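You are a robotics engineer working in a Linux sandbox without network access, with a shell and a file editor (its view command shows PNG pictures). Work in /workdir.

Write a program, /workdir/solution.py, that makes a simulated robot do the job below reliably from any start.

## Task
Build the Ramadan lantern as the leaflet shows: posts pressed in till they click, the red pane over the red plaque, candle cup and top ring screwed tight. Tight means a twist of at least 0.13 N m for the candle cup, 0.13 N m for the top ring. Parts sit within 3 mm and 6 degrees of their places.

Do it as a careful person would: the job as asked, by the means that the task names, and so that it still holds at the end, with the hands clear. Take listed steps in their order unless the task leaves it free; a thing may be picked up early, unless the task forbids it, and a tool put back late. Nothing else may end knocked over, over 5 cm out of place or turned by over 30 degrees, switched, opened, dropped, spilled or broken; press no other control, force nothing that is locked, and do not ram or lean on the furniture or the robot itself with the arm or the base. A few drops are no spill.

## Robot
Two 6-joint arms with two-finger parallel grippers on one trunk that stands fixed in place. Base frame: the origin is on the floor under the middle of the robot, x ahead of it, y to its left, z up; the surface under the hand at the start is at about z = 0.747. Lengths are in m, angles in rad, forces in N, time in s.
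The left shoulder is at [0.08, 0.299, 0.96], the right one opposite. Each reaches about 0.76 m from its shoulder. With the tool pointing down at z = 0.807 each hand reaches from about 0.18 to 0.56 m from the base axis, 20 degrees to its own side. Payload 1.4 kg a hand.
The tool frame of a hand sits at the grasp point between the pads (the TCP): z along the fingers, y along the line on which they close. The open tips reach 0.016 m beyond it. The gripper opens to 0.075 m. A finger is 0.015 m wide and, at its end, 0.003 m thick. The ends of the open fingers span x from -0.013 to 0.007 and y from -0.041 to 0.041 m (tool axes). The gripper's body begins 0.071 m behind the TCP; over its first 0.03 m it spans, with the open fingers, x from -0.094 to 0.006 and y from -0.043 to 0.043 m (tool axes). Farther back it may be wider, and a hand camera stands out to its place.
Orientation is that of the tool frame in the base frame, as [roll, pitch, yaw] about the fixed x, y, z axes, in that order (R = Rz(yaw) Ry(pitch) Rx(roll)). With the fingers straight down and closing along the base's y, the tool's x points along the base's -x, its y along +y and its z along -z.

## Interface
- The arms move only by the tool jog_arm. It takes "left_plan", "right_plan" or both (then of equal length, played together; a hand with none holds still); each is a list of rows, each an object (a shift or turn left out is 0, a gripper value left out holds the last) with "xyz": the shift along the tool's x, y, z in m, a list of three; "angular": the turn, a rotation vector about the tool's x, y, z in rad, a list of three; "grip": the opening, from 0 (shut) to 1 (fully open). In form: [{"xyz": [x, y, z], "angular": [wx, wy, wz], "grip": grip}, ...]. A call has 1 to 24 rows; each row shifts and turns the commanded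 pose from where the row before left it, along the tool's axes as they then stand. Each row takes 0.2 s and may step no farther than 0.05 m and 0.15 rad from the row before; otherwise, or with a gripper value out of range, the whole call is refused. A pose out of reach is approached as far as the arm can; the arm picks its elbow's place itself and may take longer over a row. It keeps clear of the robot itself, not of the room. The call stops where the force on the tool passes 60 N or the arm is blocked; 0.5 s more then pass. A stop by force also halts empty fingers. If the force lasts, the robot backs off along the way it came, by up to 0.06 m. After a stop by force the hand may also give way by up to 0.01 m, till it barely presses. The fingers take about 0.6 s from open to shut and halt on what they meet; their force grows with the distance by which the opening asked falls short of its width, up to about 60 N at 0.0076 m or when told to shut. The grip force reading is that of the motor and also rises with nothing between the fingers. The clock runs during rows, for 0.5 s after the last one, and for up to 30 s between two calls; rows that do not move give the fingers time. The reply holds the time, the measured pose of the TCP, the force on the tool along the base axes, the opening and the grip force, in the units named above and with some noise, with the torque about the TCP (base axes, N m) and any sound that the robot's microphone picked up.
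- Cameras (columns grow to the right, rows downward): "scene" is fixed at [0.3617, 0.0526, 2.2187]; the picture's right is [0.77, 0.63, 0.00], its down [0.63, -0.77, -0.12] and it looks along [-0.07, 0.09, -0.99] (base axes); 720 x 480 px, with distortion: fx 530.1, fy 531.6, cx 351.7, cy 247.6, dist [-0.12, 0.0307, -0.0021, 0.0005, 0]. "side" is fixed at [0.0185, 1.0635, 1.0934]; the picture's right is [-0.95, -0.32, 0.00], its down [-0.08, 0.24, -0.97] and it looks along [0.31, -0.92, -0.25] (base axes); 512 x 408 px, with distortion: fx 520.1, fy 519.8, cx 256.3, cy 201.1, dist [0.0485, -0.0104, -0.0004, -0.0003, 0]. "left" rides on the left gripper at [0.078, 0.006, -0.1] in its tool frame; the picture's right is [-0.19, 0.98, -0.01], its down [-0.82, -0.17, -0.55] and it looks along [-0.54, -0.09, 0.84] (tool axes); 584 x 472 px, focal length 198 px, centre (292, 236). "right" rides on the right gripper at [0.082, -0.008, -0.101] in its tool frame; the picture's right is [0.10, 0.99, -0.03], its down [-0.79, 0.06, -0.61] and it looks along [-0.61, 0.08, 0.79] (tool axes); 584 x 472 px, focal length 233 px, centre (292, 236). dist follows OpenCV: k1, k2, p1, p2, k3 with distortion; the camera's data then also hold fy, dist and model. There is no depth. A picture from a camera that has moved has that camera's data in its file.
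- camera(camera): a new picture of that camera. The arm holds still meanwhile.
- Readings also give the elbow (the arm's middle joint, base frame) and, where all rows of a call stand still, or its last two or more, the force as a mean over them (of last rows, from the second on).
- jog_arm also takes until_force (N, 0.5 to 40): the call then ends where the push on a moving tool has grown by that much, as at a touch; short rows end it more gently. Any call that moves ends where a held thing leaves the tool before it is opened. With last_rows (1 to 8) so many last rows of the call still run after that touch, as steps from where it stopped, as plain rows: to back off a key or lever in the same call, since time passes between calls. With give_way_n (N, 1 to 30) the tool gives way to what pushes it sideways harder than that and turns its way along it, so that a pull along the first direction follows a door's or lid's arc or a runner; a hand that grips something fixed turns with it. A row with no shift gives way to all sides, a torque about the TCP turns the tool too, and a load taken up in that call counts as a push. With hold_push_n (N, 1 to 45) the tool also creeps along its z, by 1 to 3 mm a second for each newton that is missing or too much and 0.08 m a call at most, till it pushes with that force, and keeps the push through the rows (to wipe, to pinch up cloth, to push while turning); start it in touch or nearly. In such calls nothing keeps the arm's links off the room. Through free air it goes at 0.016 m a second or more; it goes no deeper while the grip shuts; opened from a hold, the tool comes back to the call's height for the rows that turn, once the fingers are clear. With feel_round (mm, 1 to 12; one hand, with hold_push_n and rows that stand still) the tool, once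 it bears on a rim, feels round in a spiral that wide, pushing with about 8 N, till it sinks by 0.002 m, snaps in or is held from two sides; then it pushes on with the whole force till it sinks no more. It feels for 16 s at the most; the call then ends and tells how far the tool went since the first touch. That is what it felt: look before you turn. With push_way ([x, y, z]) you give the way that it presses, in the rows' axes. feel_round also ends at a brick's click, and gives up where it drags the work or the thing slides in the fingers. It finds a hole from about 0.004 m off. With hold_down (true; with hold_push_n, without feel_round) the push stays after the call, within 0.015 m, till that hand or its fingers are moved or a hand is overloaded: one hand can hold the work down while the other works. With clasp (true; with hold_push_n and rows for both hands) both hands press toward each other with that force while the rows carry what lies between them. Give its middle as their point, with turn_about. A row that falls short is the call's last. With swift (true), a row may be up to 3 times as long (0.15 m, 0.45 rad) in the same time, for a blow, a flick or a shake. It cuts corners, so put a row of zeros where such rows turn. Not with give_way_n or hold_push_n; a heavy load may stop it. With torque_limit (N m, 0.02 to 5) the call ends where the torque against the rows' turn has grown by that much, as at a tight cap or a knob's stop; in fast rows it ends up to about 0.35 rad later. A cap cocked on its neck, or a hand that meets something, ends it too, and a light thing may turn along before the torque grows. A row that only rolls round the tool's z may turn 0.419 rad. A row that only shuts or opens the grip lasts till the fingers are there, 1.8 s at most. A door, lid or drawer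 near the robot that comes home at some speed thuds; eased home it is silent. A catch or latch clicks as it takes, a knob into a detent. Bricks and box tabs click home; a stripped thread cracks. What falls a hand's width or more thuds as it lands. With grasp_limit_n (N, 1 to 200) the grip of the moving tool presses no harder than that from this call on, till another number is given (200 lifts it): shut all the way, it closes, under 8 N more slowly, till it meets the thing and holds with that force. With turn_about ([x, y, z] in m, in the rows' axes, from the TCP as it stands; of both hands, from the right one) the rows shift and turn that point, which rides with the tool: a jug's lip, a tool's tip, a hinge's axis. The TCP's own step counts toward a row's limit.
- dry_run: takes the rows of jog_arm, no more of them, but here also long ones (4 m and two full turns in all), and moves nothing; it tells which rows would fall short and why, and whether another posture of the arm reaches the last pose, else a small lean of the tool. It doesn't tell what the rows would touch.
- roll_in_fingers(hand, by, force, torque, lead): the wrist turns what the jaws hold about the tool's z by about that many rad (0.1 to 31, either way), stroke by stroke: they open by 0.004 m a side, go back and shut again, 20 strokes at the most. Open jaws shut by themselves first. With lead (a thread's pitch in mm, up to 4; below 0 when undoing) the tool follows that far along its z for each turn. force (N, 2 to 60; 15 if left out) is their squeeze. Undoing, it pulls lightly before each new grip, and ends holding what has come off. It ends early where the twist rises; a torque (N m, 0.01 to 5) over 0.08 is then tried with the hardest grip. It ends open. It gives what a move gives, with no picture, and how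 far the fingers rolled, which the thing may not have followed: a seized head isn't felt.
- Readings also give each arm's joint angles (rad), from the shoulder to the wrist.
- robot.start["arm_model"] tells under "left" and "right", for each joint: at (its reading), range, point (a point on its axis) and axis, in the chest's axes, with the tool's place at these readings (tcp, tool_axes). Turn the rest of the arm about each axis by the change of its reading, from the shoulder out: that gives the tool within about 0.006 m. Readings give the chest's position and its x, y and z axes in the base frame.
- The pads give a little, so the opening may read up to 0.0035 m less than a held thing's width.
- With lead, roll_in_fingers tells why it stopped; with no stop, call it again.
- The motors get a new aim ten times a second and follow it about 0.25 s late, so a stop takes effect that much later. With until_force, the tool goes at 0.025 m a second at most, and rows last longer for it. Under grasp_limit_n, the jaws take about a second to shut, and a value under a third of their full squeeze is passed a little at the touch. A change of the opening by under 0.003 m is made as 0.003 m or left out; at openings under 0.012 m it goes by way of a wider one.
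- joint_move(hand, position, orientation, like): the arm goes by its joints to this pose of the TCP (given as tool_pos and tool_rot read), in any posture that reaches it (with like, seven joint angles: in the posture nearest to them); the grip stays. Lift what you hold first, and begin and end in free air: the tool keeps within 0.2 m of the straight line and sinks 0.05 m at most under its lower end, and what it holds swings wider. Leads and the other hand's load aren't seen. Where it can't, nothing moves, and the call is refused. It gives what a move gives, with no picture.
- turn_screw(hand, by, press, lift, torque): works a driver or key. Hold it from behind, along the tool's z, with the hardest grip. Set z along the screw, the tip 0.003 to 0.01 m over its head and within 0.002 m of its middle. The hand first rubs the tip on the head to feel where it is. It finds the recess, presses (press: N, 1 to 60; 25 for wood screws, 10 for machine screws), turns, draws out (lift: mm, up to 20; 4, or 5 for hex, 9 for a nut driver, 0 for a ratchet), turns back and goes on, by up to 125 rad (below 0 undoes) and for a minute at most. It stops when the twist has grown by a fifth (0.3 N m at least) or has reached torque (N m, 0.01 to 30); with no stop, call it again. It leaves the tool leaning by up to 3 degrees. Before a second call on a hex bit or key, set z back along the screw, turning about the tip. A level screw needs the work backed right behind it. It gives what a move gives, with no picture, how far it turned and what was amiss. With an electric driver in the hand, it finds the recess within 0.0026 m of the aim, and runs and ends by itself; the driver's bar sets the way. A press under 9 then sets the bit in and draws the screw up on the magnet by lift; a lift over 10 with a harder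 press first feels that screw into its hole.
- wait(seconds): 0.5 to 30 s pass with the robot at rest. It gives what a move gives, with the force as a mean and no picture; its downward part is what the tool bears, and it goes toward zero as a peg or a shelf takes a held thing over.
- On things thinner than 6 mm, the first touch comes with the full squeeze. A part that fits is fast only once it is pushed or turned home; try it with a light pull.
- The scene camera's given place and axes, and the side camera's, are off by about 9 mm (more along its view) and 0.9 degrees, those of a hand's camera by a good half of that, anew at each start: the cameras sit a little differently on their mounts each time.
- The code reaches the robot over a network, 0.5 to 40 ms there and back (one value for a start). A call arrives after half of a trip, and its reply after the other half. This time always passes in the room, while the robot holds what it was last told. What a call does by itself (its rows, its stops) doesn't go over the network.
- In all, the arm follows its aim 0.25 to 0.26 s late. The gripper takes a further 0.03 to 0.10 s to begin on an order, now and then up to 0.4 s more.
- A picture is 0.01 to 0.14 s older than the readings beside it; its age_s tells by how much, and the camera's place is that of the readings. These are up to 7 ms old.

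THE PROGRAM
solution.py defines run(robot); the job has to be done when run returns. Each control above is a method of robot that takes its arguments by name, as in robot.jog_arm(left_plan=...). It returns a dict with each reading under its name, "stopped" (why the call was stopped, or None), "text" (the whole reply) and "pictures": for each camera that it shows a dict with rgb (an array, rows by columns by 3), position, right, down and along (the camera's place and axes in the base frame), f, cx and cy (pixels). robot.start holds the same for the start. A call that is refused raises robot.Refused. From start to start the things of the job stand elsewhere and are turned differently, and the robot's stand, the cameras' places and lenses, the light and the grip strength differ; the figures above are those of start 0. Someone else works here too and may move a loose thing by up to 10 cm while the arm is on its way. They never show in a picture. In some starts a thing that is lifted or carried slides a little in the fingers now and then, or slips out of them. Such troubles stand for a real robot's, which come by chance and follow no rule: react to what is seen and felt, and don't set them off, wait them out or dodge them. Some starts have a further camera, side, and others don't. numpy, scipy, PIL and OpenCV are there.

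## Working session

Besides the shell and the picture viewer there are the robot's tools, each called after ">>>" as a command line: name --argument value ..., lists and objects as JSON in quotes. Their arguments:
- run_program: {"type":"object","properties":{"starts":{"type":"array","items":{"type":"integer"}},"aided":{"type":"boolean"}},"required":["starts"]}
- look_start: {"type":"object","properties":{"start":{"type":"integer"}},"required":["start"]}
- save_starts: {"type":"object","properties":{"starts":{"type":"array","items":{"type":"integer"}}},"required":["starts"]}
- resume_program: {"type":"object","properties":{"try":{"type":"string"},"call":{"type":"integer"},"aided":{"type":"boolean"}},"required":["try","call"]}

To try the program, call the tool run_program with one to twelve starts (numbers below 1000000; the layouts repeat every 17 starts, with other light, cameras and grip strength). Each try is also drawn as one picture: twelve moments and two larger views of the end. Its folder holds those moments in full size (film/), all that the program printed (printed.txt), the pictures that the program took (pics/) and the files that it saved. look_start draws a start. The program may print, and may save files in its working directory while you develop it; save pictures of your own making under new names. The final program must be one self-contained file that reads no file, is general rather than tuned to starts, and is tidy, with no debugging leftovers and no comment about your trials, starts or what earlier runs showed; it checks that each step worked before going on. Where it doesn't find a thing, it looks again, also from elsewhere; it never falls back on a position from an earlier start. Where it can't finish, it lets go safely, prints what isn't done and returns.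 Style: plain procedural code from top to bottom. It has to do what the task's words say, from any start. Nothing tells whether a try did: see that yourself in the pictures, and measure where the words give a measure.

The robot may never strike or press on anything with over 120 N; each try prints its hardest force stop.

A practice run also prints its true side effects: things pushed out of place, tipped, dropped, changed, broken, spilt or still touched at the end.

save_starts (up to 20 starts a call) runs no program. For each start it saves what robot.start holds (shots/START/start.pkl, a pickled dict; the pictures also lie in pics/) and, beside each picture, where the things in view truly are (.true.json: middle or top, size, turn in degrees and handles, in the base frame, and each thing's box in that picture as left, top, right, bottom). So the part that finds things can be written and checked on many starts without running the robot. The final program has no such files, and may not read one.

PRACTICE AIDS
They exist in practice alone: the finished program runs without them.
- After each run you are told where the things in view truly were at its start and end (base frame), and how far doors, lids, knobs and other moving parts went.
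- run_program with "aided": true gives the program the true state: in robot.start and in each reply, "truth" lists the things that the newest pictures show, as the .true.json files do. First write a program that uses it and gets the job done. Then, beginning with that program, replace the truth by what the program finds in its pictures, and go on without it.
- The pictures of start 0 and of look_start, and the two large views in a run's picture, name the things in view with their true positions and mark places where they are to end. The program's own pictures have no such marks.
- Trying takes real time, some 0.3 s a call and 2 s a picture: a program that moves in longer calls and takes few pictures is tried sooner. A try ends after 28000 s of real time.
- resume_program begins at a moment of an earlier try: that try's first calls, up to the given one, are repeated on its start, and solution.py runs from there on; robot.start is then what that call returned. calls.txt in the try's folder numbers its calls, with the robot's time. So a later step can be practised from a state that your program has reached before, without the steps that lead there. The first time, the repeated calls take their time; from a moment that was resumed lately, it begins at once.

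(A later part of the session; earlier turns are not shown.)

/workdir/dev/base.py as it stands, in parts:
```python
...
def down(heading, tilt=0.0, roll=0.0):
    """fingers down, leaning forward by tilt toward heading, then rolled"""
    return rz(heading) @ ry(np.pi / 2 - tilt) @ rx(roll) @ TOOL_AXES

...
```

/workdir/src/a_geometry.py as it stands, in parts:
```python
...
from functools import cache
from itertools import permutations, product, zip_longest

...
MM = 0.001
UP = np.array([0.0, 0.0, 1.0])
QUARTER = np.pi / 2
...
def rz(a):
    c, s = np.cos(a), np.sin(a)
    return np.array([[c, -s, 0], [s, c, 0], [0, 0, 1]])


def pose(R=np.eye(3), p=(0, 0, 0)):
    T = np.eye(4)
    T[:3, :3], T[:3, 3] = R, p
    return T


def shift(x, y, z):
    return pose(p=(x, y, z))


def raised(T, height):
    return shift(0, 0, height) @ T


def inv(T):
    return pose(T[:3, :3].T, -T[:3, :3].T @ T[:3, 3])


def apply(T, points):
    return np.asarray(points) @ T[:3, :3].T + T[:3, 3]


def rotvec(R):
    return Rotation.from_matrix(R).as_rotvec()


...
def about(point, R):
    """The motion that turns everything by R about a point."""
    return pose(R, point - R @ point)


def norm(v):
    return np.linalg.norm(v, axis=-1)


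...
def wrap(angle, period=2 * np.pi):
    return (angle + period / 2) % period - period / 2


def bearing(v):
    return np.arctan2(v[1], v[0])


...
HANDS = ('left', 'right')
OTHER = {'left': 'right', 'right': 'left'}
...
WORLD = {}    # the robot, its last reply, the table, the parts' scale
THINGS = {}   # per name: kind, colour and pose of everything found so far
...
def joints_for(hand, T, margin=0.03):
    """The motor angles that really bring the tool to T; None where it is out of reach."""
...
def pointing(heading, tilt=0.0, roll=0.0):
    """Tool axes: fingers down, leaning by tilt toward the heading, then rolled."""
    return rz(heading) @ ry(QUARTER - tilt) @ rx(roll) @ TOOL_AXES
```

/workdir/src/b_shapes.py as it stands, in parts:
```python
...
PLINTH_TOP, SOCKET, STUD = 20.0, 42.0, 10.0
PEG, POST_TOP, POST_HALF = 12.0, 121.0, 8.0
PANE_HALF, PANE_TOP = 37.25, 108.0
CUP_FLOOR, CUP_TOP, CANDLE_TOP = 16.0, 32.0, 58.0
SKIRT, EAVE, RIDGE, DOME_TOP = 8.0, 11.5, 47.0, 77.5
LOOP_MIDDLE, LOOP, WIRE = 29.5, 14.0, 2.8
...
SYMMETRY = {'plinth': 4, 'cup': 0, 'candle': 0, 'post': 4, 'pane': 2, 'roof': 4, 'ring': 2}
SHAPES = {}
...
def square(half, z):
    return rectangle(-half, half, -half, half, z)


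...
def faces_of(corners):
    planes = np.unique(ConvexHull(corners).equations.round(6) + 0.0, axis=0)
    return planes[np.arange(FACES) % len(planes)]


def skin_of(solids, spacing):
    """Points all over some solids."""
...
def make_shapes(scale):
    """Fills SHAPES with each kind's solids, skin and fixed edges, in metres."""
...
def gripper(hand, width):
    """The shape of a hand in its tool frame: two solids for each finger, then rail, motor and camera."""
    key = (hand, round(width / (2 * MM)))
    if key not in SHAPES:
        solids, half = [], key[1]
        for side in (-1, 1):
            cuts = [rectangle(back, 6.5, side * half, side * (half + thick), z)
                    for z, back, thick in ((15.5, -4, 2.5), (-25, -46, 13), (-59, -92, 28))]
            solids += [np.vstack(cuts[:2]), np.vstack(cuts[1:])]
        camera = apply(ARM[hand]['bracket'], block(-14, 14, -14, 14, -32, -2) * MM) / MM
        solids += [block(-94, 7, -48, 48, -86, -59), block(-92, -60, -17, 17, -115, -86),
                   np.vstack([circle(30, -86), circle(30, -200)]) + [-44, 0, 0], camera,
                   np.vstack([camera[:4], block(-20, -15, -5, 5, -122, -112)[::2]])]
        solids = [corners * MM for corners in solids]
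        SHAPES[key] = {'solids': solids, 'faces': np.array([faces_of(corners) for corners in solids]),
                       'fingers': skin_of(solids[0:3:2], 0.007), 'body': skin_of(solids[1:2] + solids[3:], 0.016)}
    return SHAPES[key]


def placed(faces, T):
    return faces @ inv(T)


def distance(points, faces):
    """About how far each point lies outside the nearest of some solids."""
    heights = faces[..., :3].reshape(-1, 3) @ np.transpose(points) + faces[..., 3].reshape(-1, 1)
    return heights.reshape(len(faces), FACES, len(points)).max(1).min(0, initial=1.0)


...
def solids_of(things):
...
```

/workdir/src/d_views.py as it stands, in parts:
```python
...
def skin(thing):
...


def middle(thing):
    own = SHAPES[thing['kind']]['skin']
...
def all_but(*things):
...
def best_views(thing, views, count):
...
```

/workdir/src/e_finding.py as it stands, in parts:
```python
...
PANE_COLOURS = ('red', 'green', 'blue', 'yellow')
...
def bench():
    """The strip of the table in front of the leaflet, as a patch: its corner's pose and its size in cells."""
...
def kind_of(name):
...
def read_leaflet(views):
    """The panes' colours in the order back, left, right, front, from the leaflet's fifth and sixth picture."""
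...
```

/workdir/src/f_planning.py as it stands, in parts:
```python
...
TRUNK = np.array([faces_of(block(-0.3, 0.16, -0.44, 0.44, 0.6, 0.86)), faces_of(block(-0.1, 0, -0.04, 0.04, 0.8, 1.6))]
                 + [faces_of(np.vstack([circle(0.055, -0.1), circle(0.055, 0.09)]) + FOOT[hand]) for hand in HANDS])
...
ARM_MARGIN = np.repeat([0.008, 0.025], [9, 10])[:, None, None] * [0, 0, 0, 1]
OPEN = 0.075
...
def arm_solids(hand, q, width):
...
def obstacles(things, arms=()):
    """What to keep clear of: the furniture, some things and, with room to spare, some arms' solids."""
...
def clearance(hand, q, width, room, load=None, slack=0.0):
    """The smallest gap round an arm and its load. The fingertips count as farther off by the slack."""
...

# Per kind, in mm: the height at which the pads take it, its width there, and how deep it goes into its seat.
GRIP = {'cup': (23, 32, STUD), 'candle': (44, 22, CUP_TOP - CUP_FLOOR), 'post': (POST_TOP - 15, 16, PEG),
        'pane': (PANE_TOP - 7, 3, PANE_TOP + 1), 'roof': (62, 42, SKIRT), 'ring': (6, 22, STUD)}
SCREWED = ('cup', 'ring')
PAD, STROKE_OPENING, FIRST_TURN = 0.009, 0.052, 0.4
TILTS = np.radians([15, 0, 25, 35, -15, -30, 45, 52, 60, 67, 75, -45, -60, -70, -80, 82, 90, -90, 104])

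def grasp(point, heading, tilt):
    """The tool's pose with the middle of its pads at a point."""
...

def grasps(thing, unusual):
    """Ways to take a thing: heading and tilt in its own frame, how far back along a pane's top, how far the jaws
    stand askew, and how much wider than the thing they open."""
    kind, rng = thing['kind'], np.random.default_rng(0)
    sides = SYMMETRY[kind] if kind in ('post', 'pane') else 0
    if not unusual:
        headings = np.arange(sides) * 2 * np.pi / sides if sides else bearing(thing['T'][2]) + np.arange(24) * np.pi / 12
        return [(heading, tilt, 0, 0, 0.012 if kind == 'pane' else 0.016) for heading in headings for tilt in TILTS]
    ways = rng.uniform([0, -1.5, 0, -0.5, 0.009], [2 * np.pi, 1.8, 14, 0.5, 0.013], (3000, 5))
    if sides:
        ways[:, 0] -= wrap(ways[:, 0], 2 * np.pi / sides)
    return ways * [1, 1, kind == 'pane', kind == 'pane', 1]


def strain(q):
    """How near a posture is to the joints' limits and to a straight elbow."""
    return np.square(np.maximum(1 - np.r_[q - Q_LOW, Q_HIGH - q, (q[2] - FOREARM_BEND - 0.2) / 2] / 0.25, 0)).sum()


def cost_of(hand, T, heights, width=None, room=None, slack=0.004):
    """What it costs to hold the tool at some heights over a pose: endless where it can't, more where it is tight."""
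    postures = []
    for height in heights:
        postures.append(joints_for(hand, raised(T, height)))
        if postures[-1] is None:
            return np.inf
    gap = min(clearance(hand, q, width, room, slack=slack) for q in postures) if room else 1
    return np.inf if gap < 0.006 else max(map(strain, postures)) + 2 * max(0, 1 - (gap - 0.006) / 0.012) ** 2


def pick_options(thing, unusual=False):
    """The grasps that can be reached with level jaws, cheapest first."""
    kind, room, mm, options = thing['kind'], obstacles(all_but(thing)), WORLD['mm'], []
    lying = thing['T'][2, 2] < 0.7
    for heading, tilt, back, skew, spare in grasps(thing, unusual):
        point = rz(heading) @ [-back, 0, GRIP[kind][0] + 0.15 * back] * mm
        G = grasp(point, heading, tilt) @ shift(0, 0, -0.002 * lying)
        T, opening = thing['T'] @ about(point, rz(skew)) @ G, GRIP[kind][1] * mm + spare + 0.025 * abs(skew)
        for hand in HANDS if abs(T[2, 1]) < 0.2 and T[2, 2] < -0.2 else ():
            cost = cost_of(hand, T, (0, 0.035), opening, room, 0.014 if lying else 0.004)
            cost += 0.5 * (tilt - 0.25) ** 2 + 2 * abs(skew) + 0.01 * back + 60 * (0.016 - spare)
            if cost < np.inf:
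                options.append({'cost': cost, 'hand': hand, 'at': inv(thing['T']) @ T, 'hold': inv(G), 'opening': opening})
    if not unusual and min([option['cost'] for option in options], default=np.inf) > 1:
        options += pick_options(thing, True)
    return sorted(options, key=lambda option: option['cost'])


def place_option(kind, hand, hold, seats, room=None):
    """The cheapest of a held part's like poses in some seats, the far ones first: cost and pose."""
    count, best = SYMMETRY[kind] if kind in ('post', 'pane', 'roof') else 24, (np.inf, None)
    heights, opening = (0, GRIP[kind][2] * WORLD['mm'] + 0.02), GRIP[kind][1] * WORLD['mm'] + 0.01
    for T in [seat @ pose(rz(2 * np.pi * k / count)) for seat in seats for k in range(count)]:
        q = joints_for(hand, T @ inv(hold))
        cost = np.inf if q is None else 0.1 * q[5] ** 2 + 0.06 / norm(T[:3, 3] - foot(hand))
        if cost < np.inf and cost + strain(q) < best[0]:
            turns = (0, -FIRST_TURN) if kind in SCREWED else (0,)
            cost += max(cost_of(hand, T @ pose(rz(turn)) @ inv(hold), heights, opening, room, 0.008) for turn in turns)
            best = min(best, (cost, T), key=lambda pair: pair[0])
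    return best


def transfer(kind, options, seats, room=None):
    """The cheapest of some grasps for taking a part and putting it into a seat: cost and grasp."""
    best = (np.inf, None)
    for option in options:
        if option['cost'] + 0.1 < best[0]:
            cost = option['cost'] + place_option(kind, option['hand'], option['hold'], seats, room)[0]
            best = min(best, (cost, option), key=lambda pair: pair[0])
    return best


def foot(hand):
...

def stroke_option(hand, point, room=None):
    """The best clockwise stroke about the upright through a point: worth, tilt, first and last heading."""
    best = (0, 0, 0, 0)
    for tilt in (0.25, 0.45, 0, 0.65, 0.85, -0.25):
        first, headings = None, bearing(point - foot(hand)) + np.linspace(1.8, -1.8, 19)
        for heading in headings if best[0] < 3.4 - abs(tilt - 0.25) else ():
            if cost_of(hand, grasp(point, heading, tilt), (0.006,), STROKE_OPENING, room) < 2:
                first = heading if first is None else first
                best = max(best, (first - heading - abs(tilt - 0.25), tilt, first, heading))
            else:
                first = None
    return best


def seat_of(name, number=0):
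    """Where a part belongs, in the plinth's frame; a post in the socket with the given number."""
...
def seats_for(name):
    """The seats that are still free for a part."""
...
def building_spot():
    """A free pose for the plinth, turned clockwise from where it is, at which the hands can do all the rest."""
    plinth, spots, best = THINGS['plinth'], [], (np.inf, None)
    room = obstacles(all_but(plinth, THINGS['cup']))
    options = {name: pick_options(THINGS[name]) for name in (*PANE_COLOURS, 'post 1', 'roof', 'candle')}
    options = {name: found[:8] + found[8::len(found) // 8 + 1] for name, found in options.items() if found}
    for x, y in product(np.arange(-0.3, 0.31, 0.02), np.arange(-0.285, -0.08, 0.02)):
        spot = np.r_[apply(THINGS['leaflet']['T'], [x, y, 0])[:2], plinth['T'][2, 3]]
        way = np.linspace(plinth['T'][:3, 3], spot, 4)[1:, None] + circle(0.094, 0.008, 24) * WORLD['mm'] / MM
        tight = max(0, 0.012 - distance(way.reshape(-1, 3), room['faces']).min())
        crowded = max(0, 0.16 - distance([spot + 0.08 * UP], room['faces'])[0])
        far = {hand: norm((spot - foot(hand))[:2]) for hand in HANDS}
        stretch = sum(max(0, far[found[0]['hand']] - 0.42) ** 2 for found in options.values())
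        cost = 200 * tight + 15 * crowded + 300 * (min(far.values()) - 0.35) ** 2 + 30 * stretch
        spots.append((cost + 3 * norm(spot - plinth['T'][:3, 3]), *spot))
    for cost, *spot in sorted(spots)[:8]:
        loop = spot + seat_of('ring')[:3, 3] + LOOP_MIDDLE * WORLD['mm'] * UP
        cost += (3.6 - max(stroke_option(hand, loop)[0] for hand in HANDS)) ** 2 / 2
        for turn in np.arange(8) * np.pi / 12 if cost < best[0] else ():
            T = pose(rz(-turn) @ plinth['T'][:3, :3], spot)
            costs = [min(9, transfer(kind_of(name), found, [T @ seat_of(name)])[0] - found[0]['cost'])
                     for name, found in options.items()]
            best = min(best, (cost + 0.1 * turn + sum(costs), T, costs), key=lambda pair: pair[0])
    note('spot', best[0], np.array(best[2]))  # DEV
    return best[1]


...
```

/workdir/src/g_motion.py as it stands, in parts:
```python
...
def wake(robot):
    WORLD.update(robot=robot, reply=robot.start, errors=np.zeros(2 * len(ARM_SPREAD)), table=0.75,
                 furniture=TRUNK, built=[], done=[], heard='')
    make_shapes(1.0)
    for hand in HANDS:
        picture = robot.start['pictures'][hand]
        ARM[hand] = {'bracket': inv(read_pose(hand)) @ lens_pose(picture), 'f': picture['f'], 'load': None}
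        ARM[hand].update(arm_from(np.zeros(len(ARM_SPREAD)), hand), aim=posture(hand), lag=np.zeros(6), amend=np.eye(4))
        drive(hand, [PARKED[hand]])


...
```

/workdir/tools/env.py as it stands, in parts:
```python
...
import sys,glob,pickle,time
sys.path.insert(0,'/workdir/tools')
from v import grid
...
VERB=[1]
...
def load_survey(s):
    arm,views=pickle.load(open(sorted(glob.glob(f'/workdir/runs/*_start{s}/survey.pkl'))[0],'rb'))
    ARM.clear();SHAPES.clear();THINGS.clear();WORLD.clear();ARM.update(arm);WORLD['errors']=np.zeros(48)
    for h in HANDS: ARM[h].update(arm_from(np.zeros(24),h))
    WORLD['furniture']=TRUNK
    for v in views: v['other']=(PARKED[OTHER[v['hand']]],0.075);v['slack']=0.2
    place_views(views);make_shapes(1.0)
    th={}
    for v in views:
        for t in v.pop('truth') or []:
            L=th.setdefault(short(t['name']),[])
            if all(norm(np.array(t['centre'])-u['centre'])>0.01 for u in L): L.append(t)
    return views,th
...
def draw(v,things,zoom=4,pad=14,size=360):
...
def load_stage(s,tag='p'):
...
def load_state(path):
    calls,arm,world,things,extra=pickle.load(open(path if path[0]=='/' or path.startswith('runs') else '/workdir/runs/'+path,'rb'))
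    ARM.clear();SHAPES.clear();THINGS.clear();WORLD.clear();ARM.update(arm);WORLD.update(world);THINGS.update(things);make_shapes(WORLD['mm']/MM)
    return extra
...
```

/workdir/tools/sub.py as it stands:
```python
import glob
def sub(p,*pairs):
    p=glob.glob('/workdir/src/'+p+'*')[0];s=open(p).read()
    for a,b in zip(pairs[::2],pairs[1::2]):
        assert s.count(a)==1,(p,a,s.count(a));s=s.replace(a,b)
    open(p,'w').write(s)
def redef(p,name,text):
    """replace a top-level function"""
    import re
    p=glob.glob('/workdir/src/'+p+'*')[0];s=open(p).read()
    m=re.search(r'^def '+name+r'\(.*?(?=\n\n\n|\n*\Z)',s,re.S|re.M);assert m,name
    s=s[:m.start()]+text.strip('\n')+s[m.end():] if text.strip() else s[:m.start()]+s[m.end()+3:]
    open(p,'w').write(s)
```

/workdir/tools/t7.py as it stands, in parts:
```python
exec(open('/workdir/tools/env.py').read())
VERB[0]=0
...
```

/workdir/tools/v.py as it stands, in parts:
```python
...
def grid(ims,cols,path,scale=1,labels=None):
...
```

View /workdir/view/a.png

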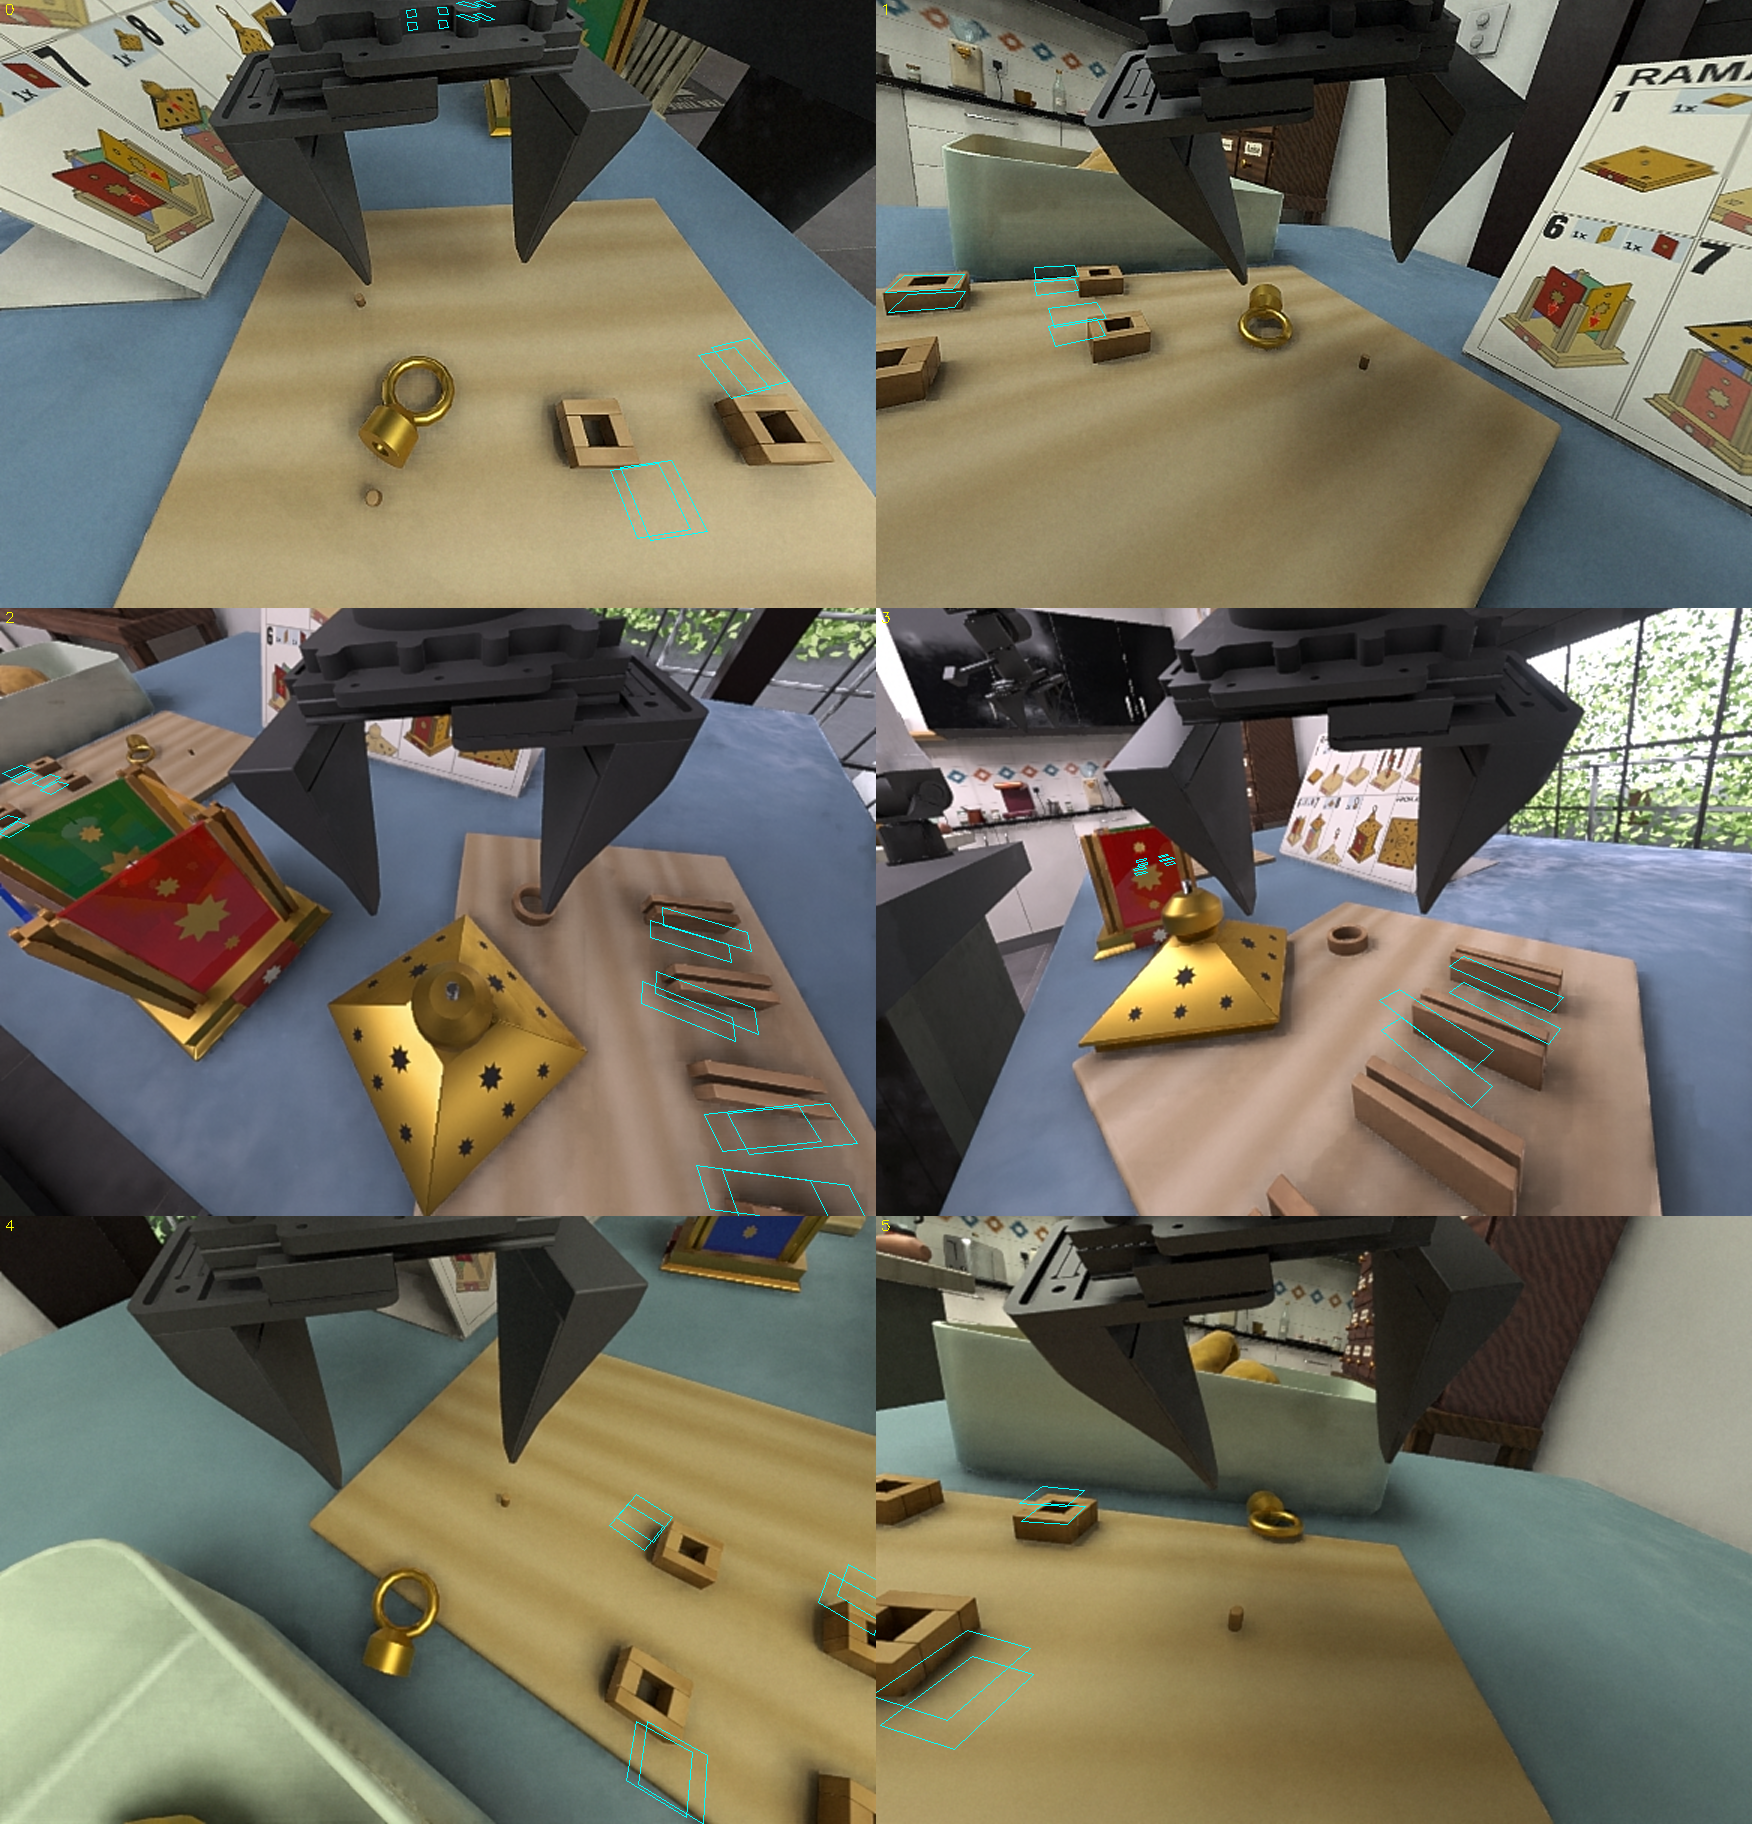

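```bash
cd /workdir && cp -r src /workdir/view/src_029 && python3 - <<'EOF'
import sys;sys.path.insert(0,'/workdir/tools')
from sub import *
sub('f_','''# Per kind, in mm: the height at which the pads take it, its width there, and how deep it goes into its seat.
GRIP = {'cup': (23, 32, STUD), 'candle': (44, 22, CUP_TOP - CUP_FLOOR), 'post': (POST_TOP - 15, 16, PEG),
        'pane': (PANE_TOP - 7, 3, PANE_TOP + 1), 'roof': (62, 42, SKIRT), 'ring': (6, 22, STUD)}
SCREWED = ('cup', 'ring')
PAD, STROKE_OPENING, FIRST_TURN = 0.009, 0.052, 0.4
''','''# Per kind, in mm: the heights at which the pads may take it, the handiest first, each with its width there.
GRIPS = {'cup': [(23, 32), (6, 18)], 'candle': [(44, 22), (28, 22), (12, 22)], 'post': [(106, 16), (75, 16), (40, 16)],
         'pane': [(101, 3), (80, 3), (30, 3), (7, 3)], 'roof': [(61, 42)], 'ring': [(6, 22), (LOOP_MIDDLE, 33.6)]}
DEPTH = {'cup': STUD, 'candle': CUP_TOP - CUP_FLOOR, 'post': PEG, 'pane': PANE_TOP + 1, 'roof': SKIRT, 'ring': STUD}
SCREWED = ('cup', 'ring')
PAD, APPROACH, STROKE_OPENING, FIRST_TURN = 0.009, 0.035, 0.052, 0.4
HAND_OVER = 3.0   # what it costs to pass a part to the other hand
''')
redef('f_','grasps','''
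def grasps(thing, unusual):
    """Ways to take a thing: the tool's pose in the thing's frame as the jaws come, and the thing's pose in the shut
    jaws. The unusual ones may lie off a pane's middle, stand askew to it, open less or take a thing lower down."""
    kind, mm = thing['kind'], WORLD['mm']
    sides = SYMMETRY[kind] if kind in ('post', 'pane') else 0
    if unusual:
        ways = np.random.default_rng(0).uniform([0, -1.5, -10, -0.8, 0.009, -len(GRIPS[kind])],
                                                [2 * np.pi, 2.6, 30, 0.8, 0.016, len(GRIPS[kind])], (6000, 6))
        ways[:, 3] -= np.clip(ways[:, 3], -0.3, 0.3)
        ways = np.maximum(ways, [0, -9, 0, -9, 0, 0]) * [1, 1, kind == 'pane', kind == 'pane', 1, 1]
    else:
        headings = np.arange(sides) * 2 * np.pi / sides if sides else bearing(thing['T'][2]) + np.arange(24) * np.pi / 12
        ways = [(heading, tilt, 0, 0, 0.012 if kind == 'pane' else 0.016, 0) for heading in headings for tilt in TILTS]
    for heading, tilt, back, skew, spare, site in ways:
        height, width = GRIPS[kind][int(site)]
        if sides:
            heading -= wrap(heading, 2 * np.pi / sides)
        elif height == LOOP_MIDDLE:
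            heading -= wrap(heading - QUARTER, np.pi)
        point = rz(heading) @ [-back, 0, height + min(0.15 * back, 2)] * mm
        G = grasp(point, heading, tilt) @ shift(0, 0, -0.002 * (thing['T'][2, 2] < 0.7))
        yield {'cost': 0.5 * (tilt - 0.25) ** 2 + 3 * abs(skew) + 0.01 * back + 60 * (0.016 - spare) + 0.7 * int(site),
               'at': about(point, rz(skew)) @ G, 'hold': inv(G), 'width': width * mm,
               'opening': width * mm + spare + 0.025 * abs(skew)}


def fits(kind, hand, option):
    """Whether the hand touches a part with its pads alone."""
    shape, held = gripper(hand, option['width'] + 0.004), {'kind': kind, 'T': option['hold']}
    return (distance(shape['skin'], solids_of([held])).min() > 0 and distance(skin(held), shape['faces']).min() > 0
            and distance(skin(held), shape['faces'][4:]).min() > 0.005)
''')
redef('f_','pick_options','''
def pick_options(thing, unusual=False):
    """The grasps that can be reached from above with level jaws, cheapest first. Those that have missed cost more."""
    room, slack, options = obstacles(all_but(thing)), 0.004 if thing['T'][2, 2] > 0.7 else 0.014, []
    for option in grasps(thing, unusual):
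        T = thing['T'] @ option['at']
        for hand in HANDS if abs(T[2, 1]) < 0.2 and T[2, 2] < -0.1 else ():
            cost = option['cost'] + cost_of(hand, T, (0, APPROACH), option['opening'], room, slack)
            cost += sum(2 * np.exp(-np.square((T - missed) * [2, 2, 2, 120]).sum()) for missed in WORLD['missed'])
            coming = {'hold': inv(raised(T, 0.015)) @ thing['T'], 'width': option['opening'] - 0.006}
            if cost < np.inf and fits(thing['kind'], hand, option) and fits(thing['kind'], hand, coming):
                options.append({**option, 'cost': cost, 'hand': hand})
    if not unusual and min([option['cost'] for option in options], default=np.inf) > 1:
        options += pick_options(thing, True)
    return sorted(options, key=lambda option: option['cost'])
''')
sub('f_',"""(0, GRIP[kind][2] * WORLD['mm'] + 0.02), GRIP[kind][1] * WORLD['mm'] + 0.01""","""(0, DEPTH[kind] * WORLD['mm'] + 0.02), GRIPS[kind][0][1] * WORLD['mm'] + 0.01""",
"""option['cost'] + place_option(kind, option['hand'], option['hold'], seats, room)[0]""","""option['cost'] + min(HAND_OVER, place_option(kind, option['hand'], option['hold'], seats, room)[0])""",
'''def stroke_option(''','''def showing_poses(hand, room):
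    """Free poses of a tool over the bench that the other hand can get at too, the easiest first."""
    found, rng = [], np.random.default_rng(0)
    for *spot, heading, tilt, roll in rng.uniform([0.3, 0.06, 0.1, -1.3, -0.3, -2], [1.1, 0.3, 0.3, 1.3, 2, 2], (5000, 6)):
        point = apply(bench()[0], spot)
        far = max(norm(point - foot(side)) for side in HANDS)
        if far < 0.62 and len(found) < 300 and distance([point], room['faces'])[0] > 0.08:
            T = pose(pointing(bearing(point - foot(hand)) + heading, tilt, roll), point)
            cost = max(cost_of(hand, T @ shift(0, 0, -back), (0,), OPEN, room) for back in (0, APPROACH))
            found += [(cost + 2 * far + spot[2], T)] if cost < 0.7 else []
    return [T for _, T in sorted(found, key=lambda pair: pair[0])]


def meetings(kind, giver, held, wanted, poses, room):
    """Those of some grasps with which the other hand can take a held part over, each with a pose for the giver."""
    taker, own = OTHER[giver], placed(gripper(giver, held['width'] + 0.012)['faces'], inv(held['hold']))
    for option in wanted:
        apart = distance(apply(option['at'], gripper(taker, option['opening'])['skin']), own).min() > 0.006
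        for T in poses[giver] if apart else ():
            postures = [joints_for(taker, T @ held['hold'] @ option['at'] @ shift(0, 0, -back), 0.12) for back in (0, APPROACH)]
            if all(q is not None for q in postures):
                both = {**room, 'faces': np.vstack([room['faces'], arm_solids(giver, joints_for(giver, T), held['width']) - ARM_MARGIN])}
                if (min(clearance(taker, q, option['opening'], both) for q in postures) > 0
                        and clearance(giver, joints_for(giver, T), held['width'], room, {**held, 'kind': kind}) > 0.02):
                    yield {**option, 'hand': taker}, T
                    break


def hand_over_option(thing, giver, seats):
    """How the other hand may take a load over: to put it in itself, or else to give it back in a better grasp."""
    kind, taker, room = thing['kind'], OTHER[giver], obstacles(all_but(thing))
    ways = [{**way, 'at': inv(way['hold']), 'opening': way['width'] + 0.02}
            for way in [*grasps({**thing, 'T': np.eye(4)}, False), *islice(grasps(thing, True), 400)]]
    ways = sorted((way for way in ways if fits(kind, taker, way)), key=lambda way: way['cost'])
    poses = {hand: showing_poses(hand, room) for hand in HANDS}
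    good = {hand: [way for way in ways[:200] if place_option(kind, hand, way['hold'], seats, room)[0] < 2] for hand in HANDS}
    and_back = (found for found in meetings(kind, giver, thing, ways, poses, room)
                if any(meetings(kind, taker, found[0], good[giver], poses, room)))
    return next(meetings(kind, giver, thing, good[taker], poses, room), None) or next(and_back, None)


def stroke_option(''',
"""    options = {name: pick_options(THINGS[name]) for name in (*PANE_COLOURS, 'post 1', 'roof', 'candle')}""",
"""    options = {name: pick_options(THINGS[name]) for name in (*PANE_COLOURS, 'post 1', 'roof', 'candle') if name in THINGS}""",
"""            costs = [min(9, transfer(kind_of(name), found, [T @ seat_of(name)])[0] - found[0]['cost'])""",
"""            costs = [transfer(kind_of(name), found, [T @ seat_of(name)])[0] - found[0]['cost']""")
sub('b_',"""        SHAPES[key] = {'solids': solids, 'faces': np.array([faces_of(corners) for corners in solids]),
                       'fingers': skin_of(solids[0:3:2], 0.007), 'body': skin_of(solids[1:2] + solids[3:], 0.016)}""",
"""        fingers, body = skin_of(solids[0:3:2], 0.007), skin_of(solids[1:2] + solids[3:], 0.016)
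        SHAPES[key] = {'solids': solids, 'faces': np.array([faces_of(corners) for corners in solids]),
                       'fingers': fingers, 'body': body, 'skin': np.vstack([fingers, body])}""")
sub('g_',"done=[], heard=''","done=[], missed=[], heard=''")
s=open('tools/env.py').read()
s=s.replace("WORLD['furniture']=TRUNK\n","WORLD['furniture']=TRUNK;WORLD['missed']=[]\n").replace("THINGS.update(things);make_shapes(WORLD['mm']/MM)","THINGS.update(things);make_shapes(WORLD['mm']/MM);WORLD.setdefault('missed',[])")
open('tools/env.py','w').write(s)
EOF
cat > tools/t3.py <<'EOF'
exec(open('/workdir/tools/env.py').read())
VERB[0]=0
def d(o): return f"{o['hand'][0]}{np.degrees(np.arctan2(-o['at'][2,0],-o['at'][2,2])):.0f}"+(f"@{apply(o['at'],PAD*UP)[2]/WORLD['mm']:.0f}" if abs(apply(o['at'],PAD*UP)[2]/WORLD['mm']-GRIPS[thing['kind']][0][0])>4 else '')+(f"s{np.degrees(norm(rotvec((o['at']@o['hold'])[:3,:3]))):.0f}" if norm(rotvec((o['at']@o['hold'])[:3,:3]))>0.01 else '')
for s in map(int,sys.argv[1:]):
    views,th,P=load_stage(s,'d');mm=WORLD['mm'];WORLD['panes']=read_leaflet(views);pl=THINGS['plinth'];WORLD['built']=[pl]
    out=[];t=time.time()
    for n in ['cup','candle','post 1','post 2','post 3','post 4',*WORLD['panes'],'roof','ring']:
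        if n=='candle':
            out.append('cupstroke %.1f'%max(stroke_option(h,pl['T'][:3,3]+0.043*UP,obstacles(all_but(THINGS['cup'])))[0] for h in HANDS))
            t0=time.time();T=building_spot();out.append(f"[{time.time()-t0:.0f}s move {norm((T-pl['T'])[:3,3])*1000:.0f} r {[round(1000*norm((T[:3,3]-foot(h))[:2])) for h in HANDS]}]");pl['T']=T;THINGS['cup']['T']=T@seat_of('cup')
        thing=THINGS[n];seats=[pl['T']@x for x in seats_for(n)];po=pick_options(thing);room=obstacles(all_but(thing))
        c,o=transfer(thing['kind'],po,seats,room)
        if not o or c>0.7: out.append(f"{n[:2]} "+(f"{c:.1f}{d(o)}" if o else f'NONE({len(po)})'))
        for k in range(3):
            if not o or place_option(thing['kind'],o['hand'],o['hold'],seats,room)[0]<HAND_OVER: break
            thing.update(hold=o['hold'],width=o['width']);t0=time.time();m=hand_over_option(thing,o['hand'],seats);o=m and m[0]
            out.append(f"->{d(o) if o else 'FAIL'}({time.time()-t0:.0f}s)")
        thing['T']=seat=seats[0];WORLD['built'].append(thing)
    out.append('stroke %.1f'%max(stroke_option(h,seat[:3,3]+0.03*UP,obstacles(all_but(thing)))[0] for h in HANDS))
    print(s,round(time.time()-t),' '.join(out),flush=True)
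EOF
(python3 tools/t3.py 0 1 2 3 4 5 6 7 > /tmp/o1 2>&1 & python3 tools/t3.py 8 9 10 11 12 13 14 15 16 > /tmp/o2 2>&1; wait); cat /tmp/o1 /tmp/o2
```

```text
0 10 cupstroke 3.6 [5s move 55 r [331, 468]] ye 1.0r25 ri 1.9l69@30 stroke 3.6
Traceback (most recent call last):
  File "/workdir/tools/t3.py", line 16, in <module>
    thing.update(hold=o['hold'],width=o['width']);t0=time.time();m=hand_over_option(thing,o['hand'],seats);o=m and m[0]
                                                                   ~~~~~~~~~~~~~~~~^^^^^^^^^^^^^^^^^^^^^^^
  File "/workdir/src/f_planning.py", line 227, in hand_over_option
    for way in [*grasps({**thing, 'T': np.eye(4)}, False), *islice(grasps(thing, True), 400)]]
                                                            ^^^^^^
NameError: name 'islice' is not defined. Did you mean: 'slice'?
8 9 cupstroke 3.6 [6s move 105 r [335, 814]] gr 2.3l52 re 0.9l35 ri NONE(0) stroke 3.2
Traceback (most recent call last):
  File "/workdir/tools/t3.py", line 16, in <module>
    thing.update(hold=o['hold'],width=o['width']);t0=time.time();m=hand_over_option(thing,o['hand'],seats);o=m and m[0]
                                                                   ~~~~~~~~~~~~~~~~^^^^^^^^^^^^^^^^^^^^^^^
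  File "/workdir/src/f_planning.py", line 227, in hand_over_option
    for way in [*grasps({**thing, 'T': np.eye(4)}, False), *islice(grasps(thing, True), 400)]]
                                                            ^^^^^^
NameError: name 'islice' is not defined. Did you mean: 'slice'?
```

```bash
cd /workdir && sed -i 's/from itertools import permutations/from itertools import islice, permutations/' src/a_geometry.py && cat > /tmp/a.py <<'EOF'
exec(open('/workdir/tools/env.py').read())
views,th,P=load_stage(8,'d');mm=WORLD['mm']
for kind in GRIPS:
  for h,w in GRIPS[kind]:
    for head in ((90,45,0) if kind=='ring' else (0,)):
        ok=[t for t in range(-120,181,10) if fits(kind,'left',{'width':w*mm,'hold':inv(grasp(h*mm*UP,np.radians(head),np.radians(t))@shift(0,0,-0.002))})]
        print(kind,h,head,ok)
r=THINGS['ring'];print(r['T'],middle(r)[2]-WORLD['table'],distance(skin(r),WORLD['furniture'][-1:]).min())
grid([draw(v,[r],size=500,pad=50) for v in best_views(r,views,3)],3,'view/a.png')
EOF
python3 /tmp/a.py;(python3 tools/t3.py 0 1 2 3 4 5 6 7 > /tmp/o1 2>&1 & python3 tools/t3.py 8 9 10 11 12 13 14 15 16 > /tmp/o2 2>&1; wait); cat /tmp/o1 /tmp/o2
```

```text
cup 23 0 [-120, -110, -100, -90, -80, -70, -60, -50, -40, -30, -20, -10, 0, 10, 20, 30, 40, 50, 60, 70, 80, 90, 100, 110, 120, 130, 140, 150, 160, 170, 180]
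cup 6 0 [-120, -110, -100, -90, -80, 130, 140, 150, 160, 170, 180]
candle 44 0 [-120, -110, -100, -90, -80, -70, -60, -50, -40, -30, -20, -10, 0, 10, 20, 30, 40, 50, 60, 70, 80, 90, 100, 110, 120, 130, 140, 150, 160, 170, 180]
candle 28 0 [-120, -110, -100, -90, -80, -70, -60, -50, -40, -30, -20, -10, 0, 10, 20, 30, 40, 50, 60, 70, 80, 90, 100, 110, 120, 130, 140, 150, 160, 170, 180]
candle 12 0 [-120, -110, -100, -90, -80, -70, -60, -50, -40, -30, -20, -10, 0, 10, 20, 30, 40, 50, 60, 70, 80, 90, 100, 110, 120, 130, 140, 150, 160, 170, 180]
post 106 0 [-120, -110, -100, -90, -80, -70, -60, -50, -40, -30, -20, -10, 0, 10, 20, 30, 40, 50, 60, 70, 80, 90, 100, 110, 120, 130, 140, 150, 160]
post 75 0 [-120, -110, -100, -90, -80, -70, -60, -50, -40, -30, -20, -10, 0, 10, 20, 30, 40, 50, 60, 70, 80, 90, 100, 110, 120, 130, 140, 150, 160]
post 40 0 [-120, -110, -100, -90, -80, -70, -60, -50, -40, -30, -20, 50, 60, 70, 80, 90, 100, 110, 120, 130, 140, 150, 160, 170, 180]
pane 101 0 [-100, -90, -80, -70, -60, -50, -40, -30, -20, -10, 0, 10, 20, 30, 40, 50, 60, 70, 80, 90, 100, 110, 120, 130]
pane 80 0 [-110, -100, -90, -80, -70, -60, -50, -40, -30, -20, -10, 0, 10, 20, 30, 40, 50, 60, 70, 80, 90, 100, 110, 120, 130]
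pane 30 0 [-120, -110, -100, -90, -80, -70, -60, -50, 70, 80, 90, 100, 110, 120, 130, 140, 150, 160, 170, 180]
pane 7 0 [-120, -110, -100, -90, -80, -70, -60, -50, 80, 90, 100, 110, 120, 130, 140, 150, 160, 170, 180]
roof 61 0 [-70, -60, -50, -40, -30, -20, -10, 0, 10, 20, 30, 40, 50, 60, 70, 80, 90, 100, 110]
ring 6 90 [-120, -110, -100, -90, -80, -70, -60, -50, -40, -30, 10, 20, 30, 40, 70, 80, 90, 100, 110, 120, 130, 140, 150, 160, 170, 180]
ring 6 45 [-120, -110, -100, -90, -80, -70, -60, -50, -40, -30, -20, -10, 0, 10, 20, 30, 40, 50, 60, 70, 80, 90, 100, 110, 120, 130, 140, 150, 160, 170, 180]
ring 6 0 [-120, -110, -100, -90, -80, -70, -60, -50, -40, -30, -20, -10, 0, 10, 20, 30, 40, 50, 60, 70, 80, 90, 100, 110, 120, 130, 140, 150, 160, 170, 180]
ring 29.5 90 [-120, -110, -100, -90, -80, -70, -60, -50, -40, -30, -20, -10, 0, 10, 20, 30, 40, 50, 60, 70, 80, 90, 100, 110, 120, 130, 140, 150, 160, 170, 180]
ring 29.5 45 [-120, -110, -100, -90, -80, -70, -60, -50, -40, -30, -20, -10, 0, 10, 20, 30, 40, 50, 60, 70, 80, 90, 100, 110, 120, 130, 140, 150, 160, 170, 180]
ring 29.5 0 [-120, -110, -100, -90, -80, -70, -60, -50, -40, -30, -20, -10, 0, 10, 20, 30, 40, 50, 60, 70, 80, 90, 100, 110, 120, 130, 140, 150, 160, 170, 180]
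[[-0.07 -0.16  0.98  0.11]
 [ 0.85  0.5   0.14  0.77]
 [-0.52  0.85  0.1   0.76]
 [ 0.    0.    0.    1.  ]] 0.011939285771541686 0.31877742800289005
0 13 cupstroke 3.6 [7s move 55 r [331, 468]] ye 1.0r25 ri 1.9l69@30 stroke 3.6
1 34 cupstroke 3.6 [7s move 159 r [337, 460]] bl 1.2r35 ri 4.1l93 ->FAIL(20s) stroke 3.2
2 35 cupstroke 3.6 [12s move 150 r [446, 385]] bl 1.2r15 ri 3.9l-60 ->FAIL(20s) stroke 3.0
3 16 cupstroke 3.6 [5s move 85 r [350, 738]] gr 1.4l45 bl 1.2l45 re 3.8l75 ->r52(3s) ->l44(3s) ri 1.5l82 stroke 3.6
4 18 cupstroke 3.6 [7s move 105 r [348, 784]] ca NONE(0) ye 1.7l47 gr 3.8l75 ->r47(1s) ->l51(1s) bl 3.7l67 ->r47(1s) ->l51(1s) re 1.8l45 ri 2.3l-60 stroke 3.2
5 39 cupstroke 3.6 [26s move 158 r [364, 419]] gr 1.6r21 ri 2.5l87 stroke 3.6
6 13 cupstroke 3.6 [9s move 90 r [330, 825]] ye 1.4l45 re 1.0l35 ri 1.5l75 stroke 3.6
7 35 cupstroke 3.6 [8s move 178 r [373, 459]] ri 4.5l-79 ->FAIL(22s) stroke 2.8
8 10 cupstroke 3.6 [6s move 105 r [335, 814]] gr 2.3l52 re 0.9l35 ri NONE(0) stroke 3.2
9 20 cupstroke 3.6 [8s move 102 r [348, 794]] ye 3.1l59 gr 1.2l45 bl 4.5l76s6 ->r52(3s) ->l44(3s) re 0.7l35 ri 1.5l75 stroke 2.8
10 30 cupstroke 3.6 [24s move 134 r [336, 408]] ye 1.2r15 ri 1.5l75 stroke 3.2
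11 13 cupstroke 3.6 [8s move 147 r [347, 435]] gr 1.0r35 ri 1.9r57@31 stroke 3.2
12 8 cupstroke 2.0 [5s move 161 r [396, 464]] gr 1.3r45 bl 0.8r25 ri 1.6l82 stroke 3.2
13 12 cupstroke 3.6 [9s move 146 r [369, 444]] ri 2.3l90 stroke 3.6
14 19 cupstroke 3.6 [12s move 114 r [353, 440]] ri 1.9l75@30 stroke 3.6
15 13 cupstroke 3.6 [9s move 132 r [347, 428]] ri 1.6l82 stroke 3.6
16 18 cupstroke 3.6 [11s move 188 r [334, 450]] ri 2.2l82 stroke 3.4
```

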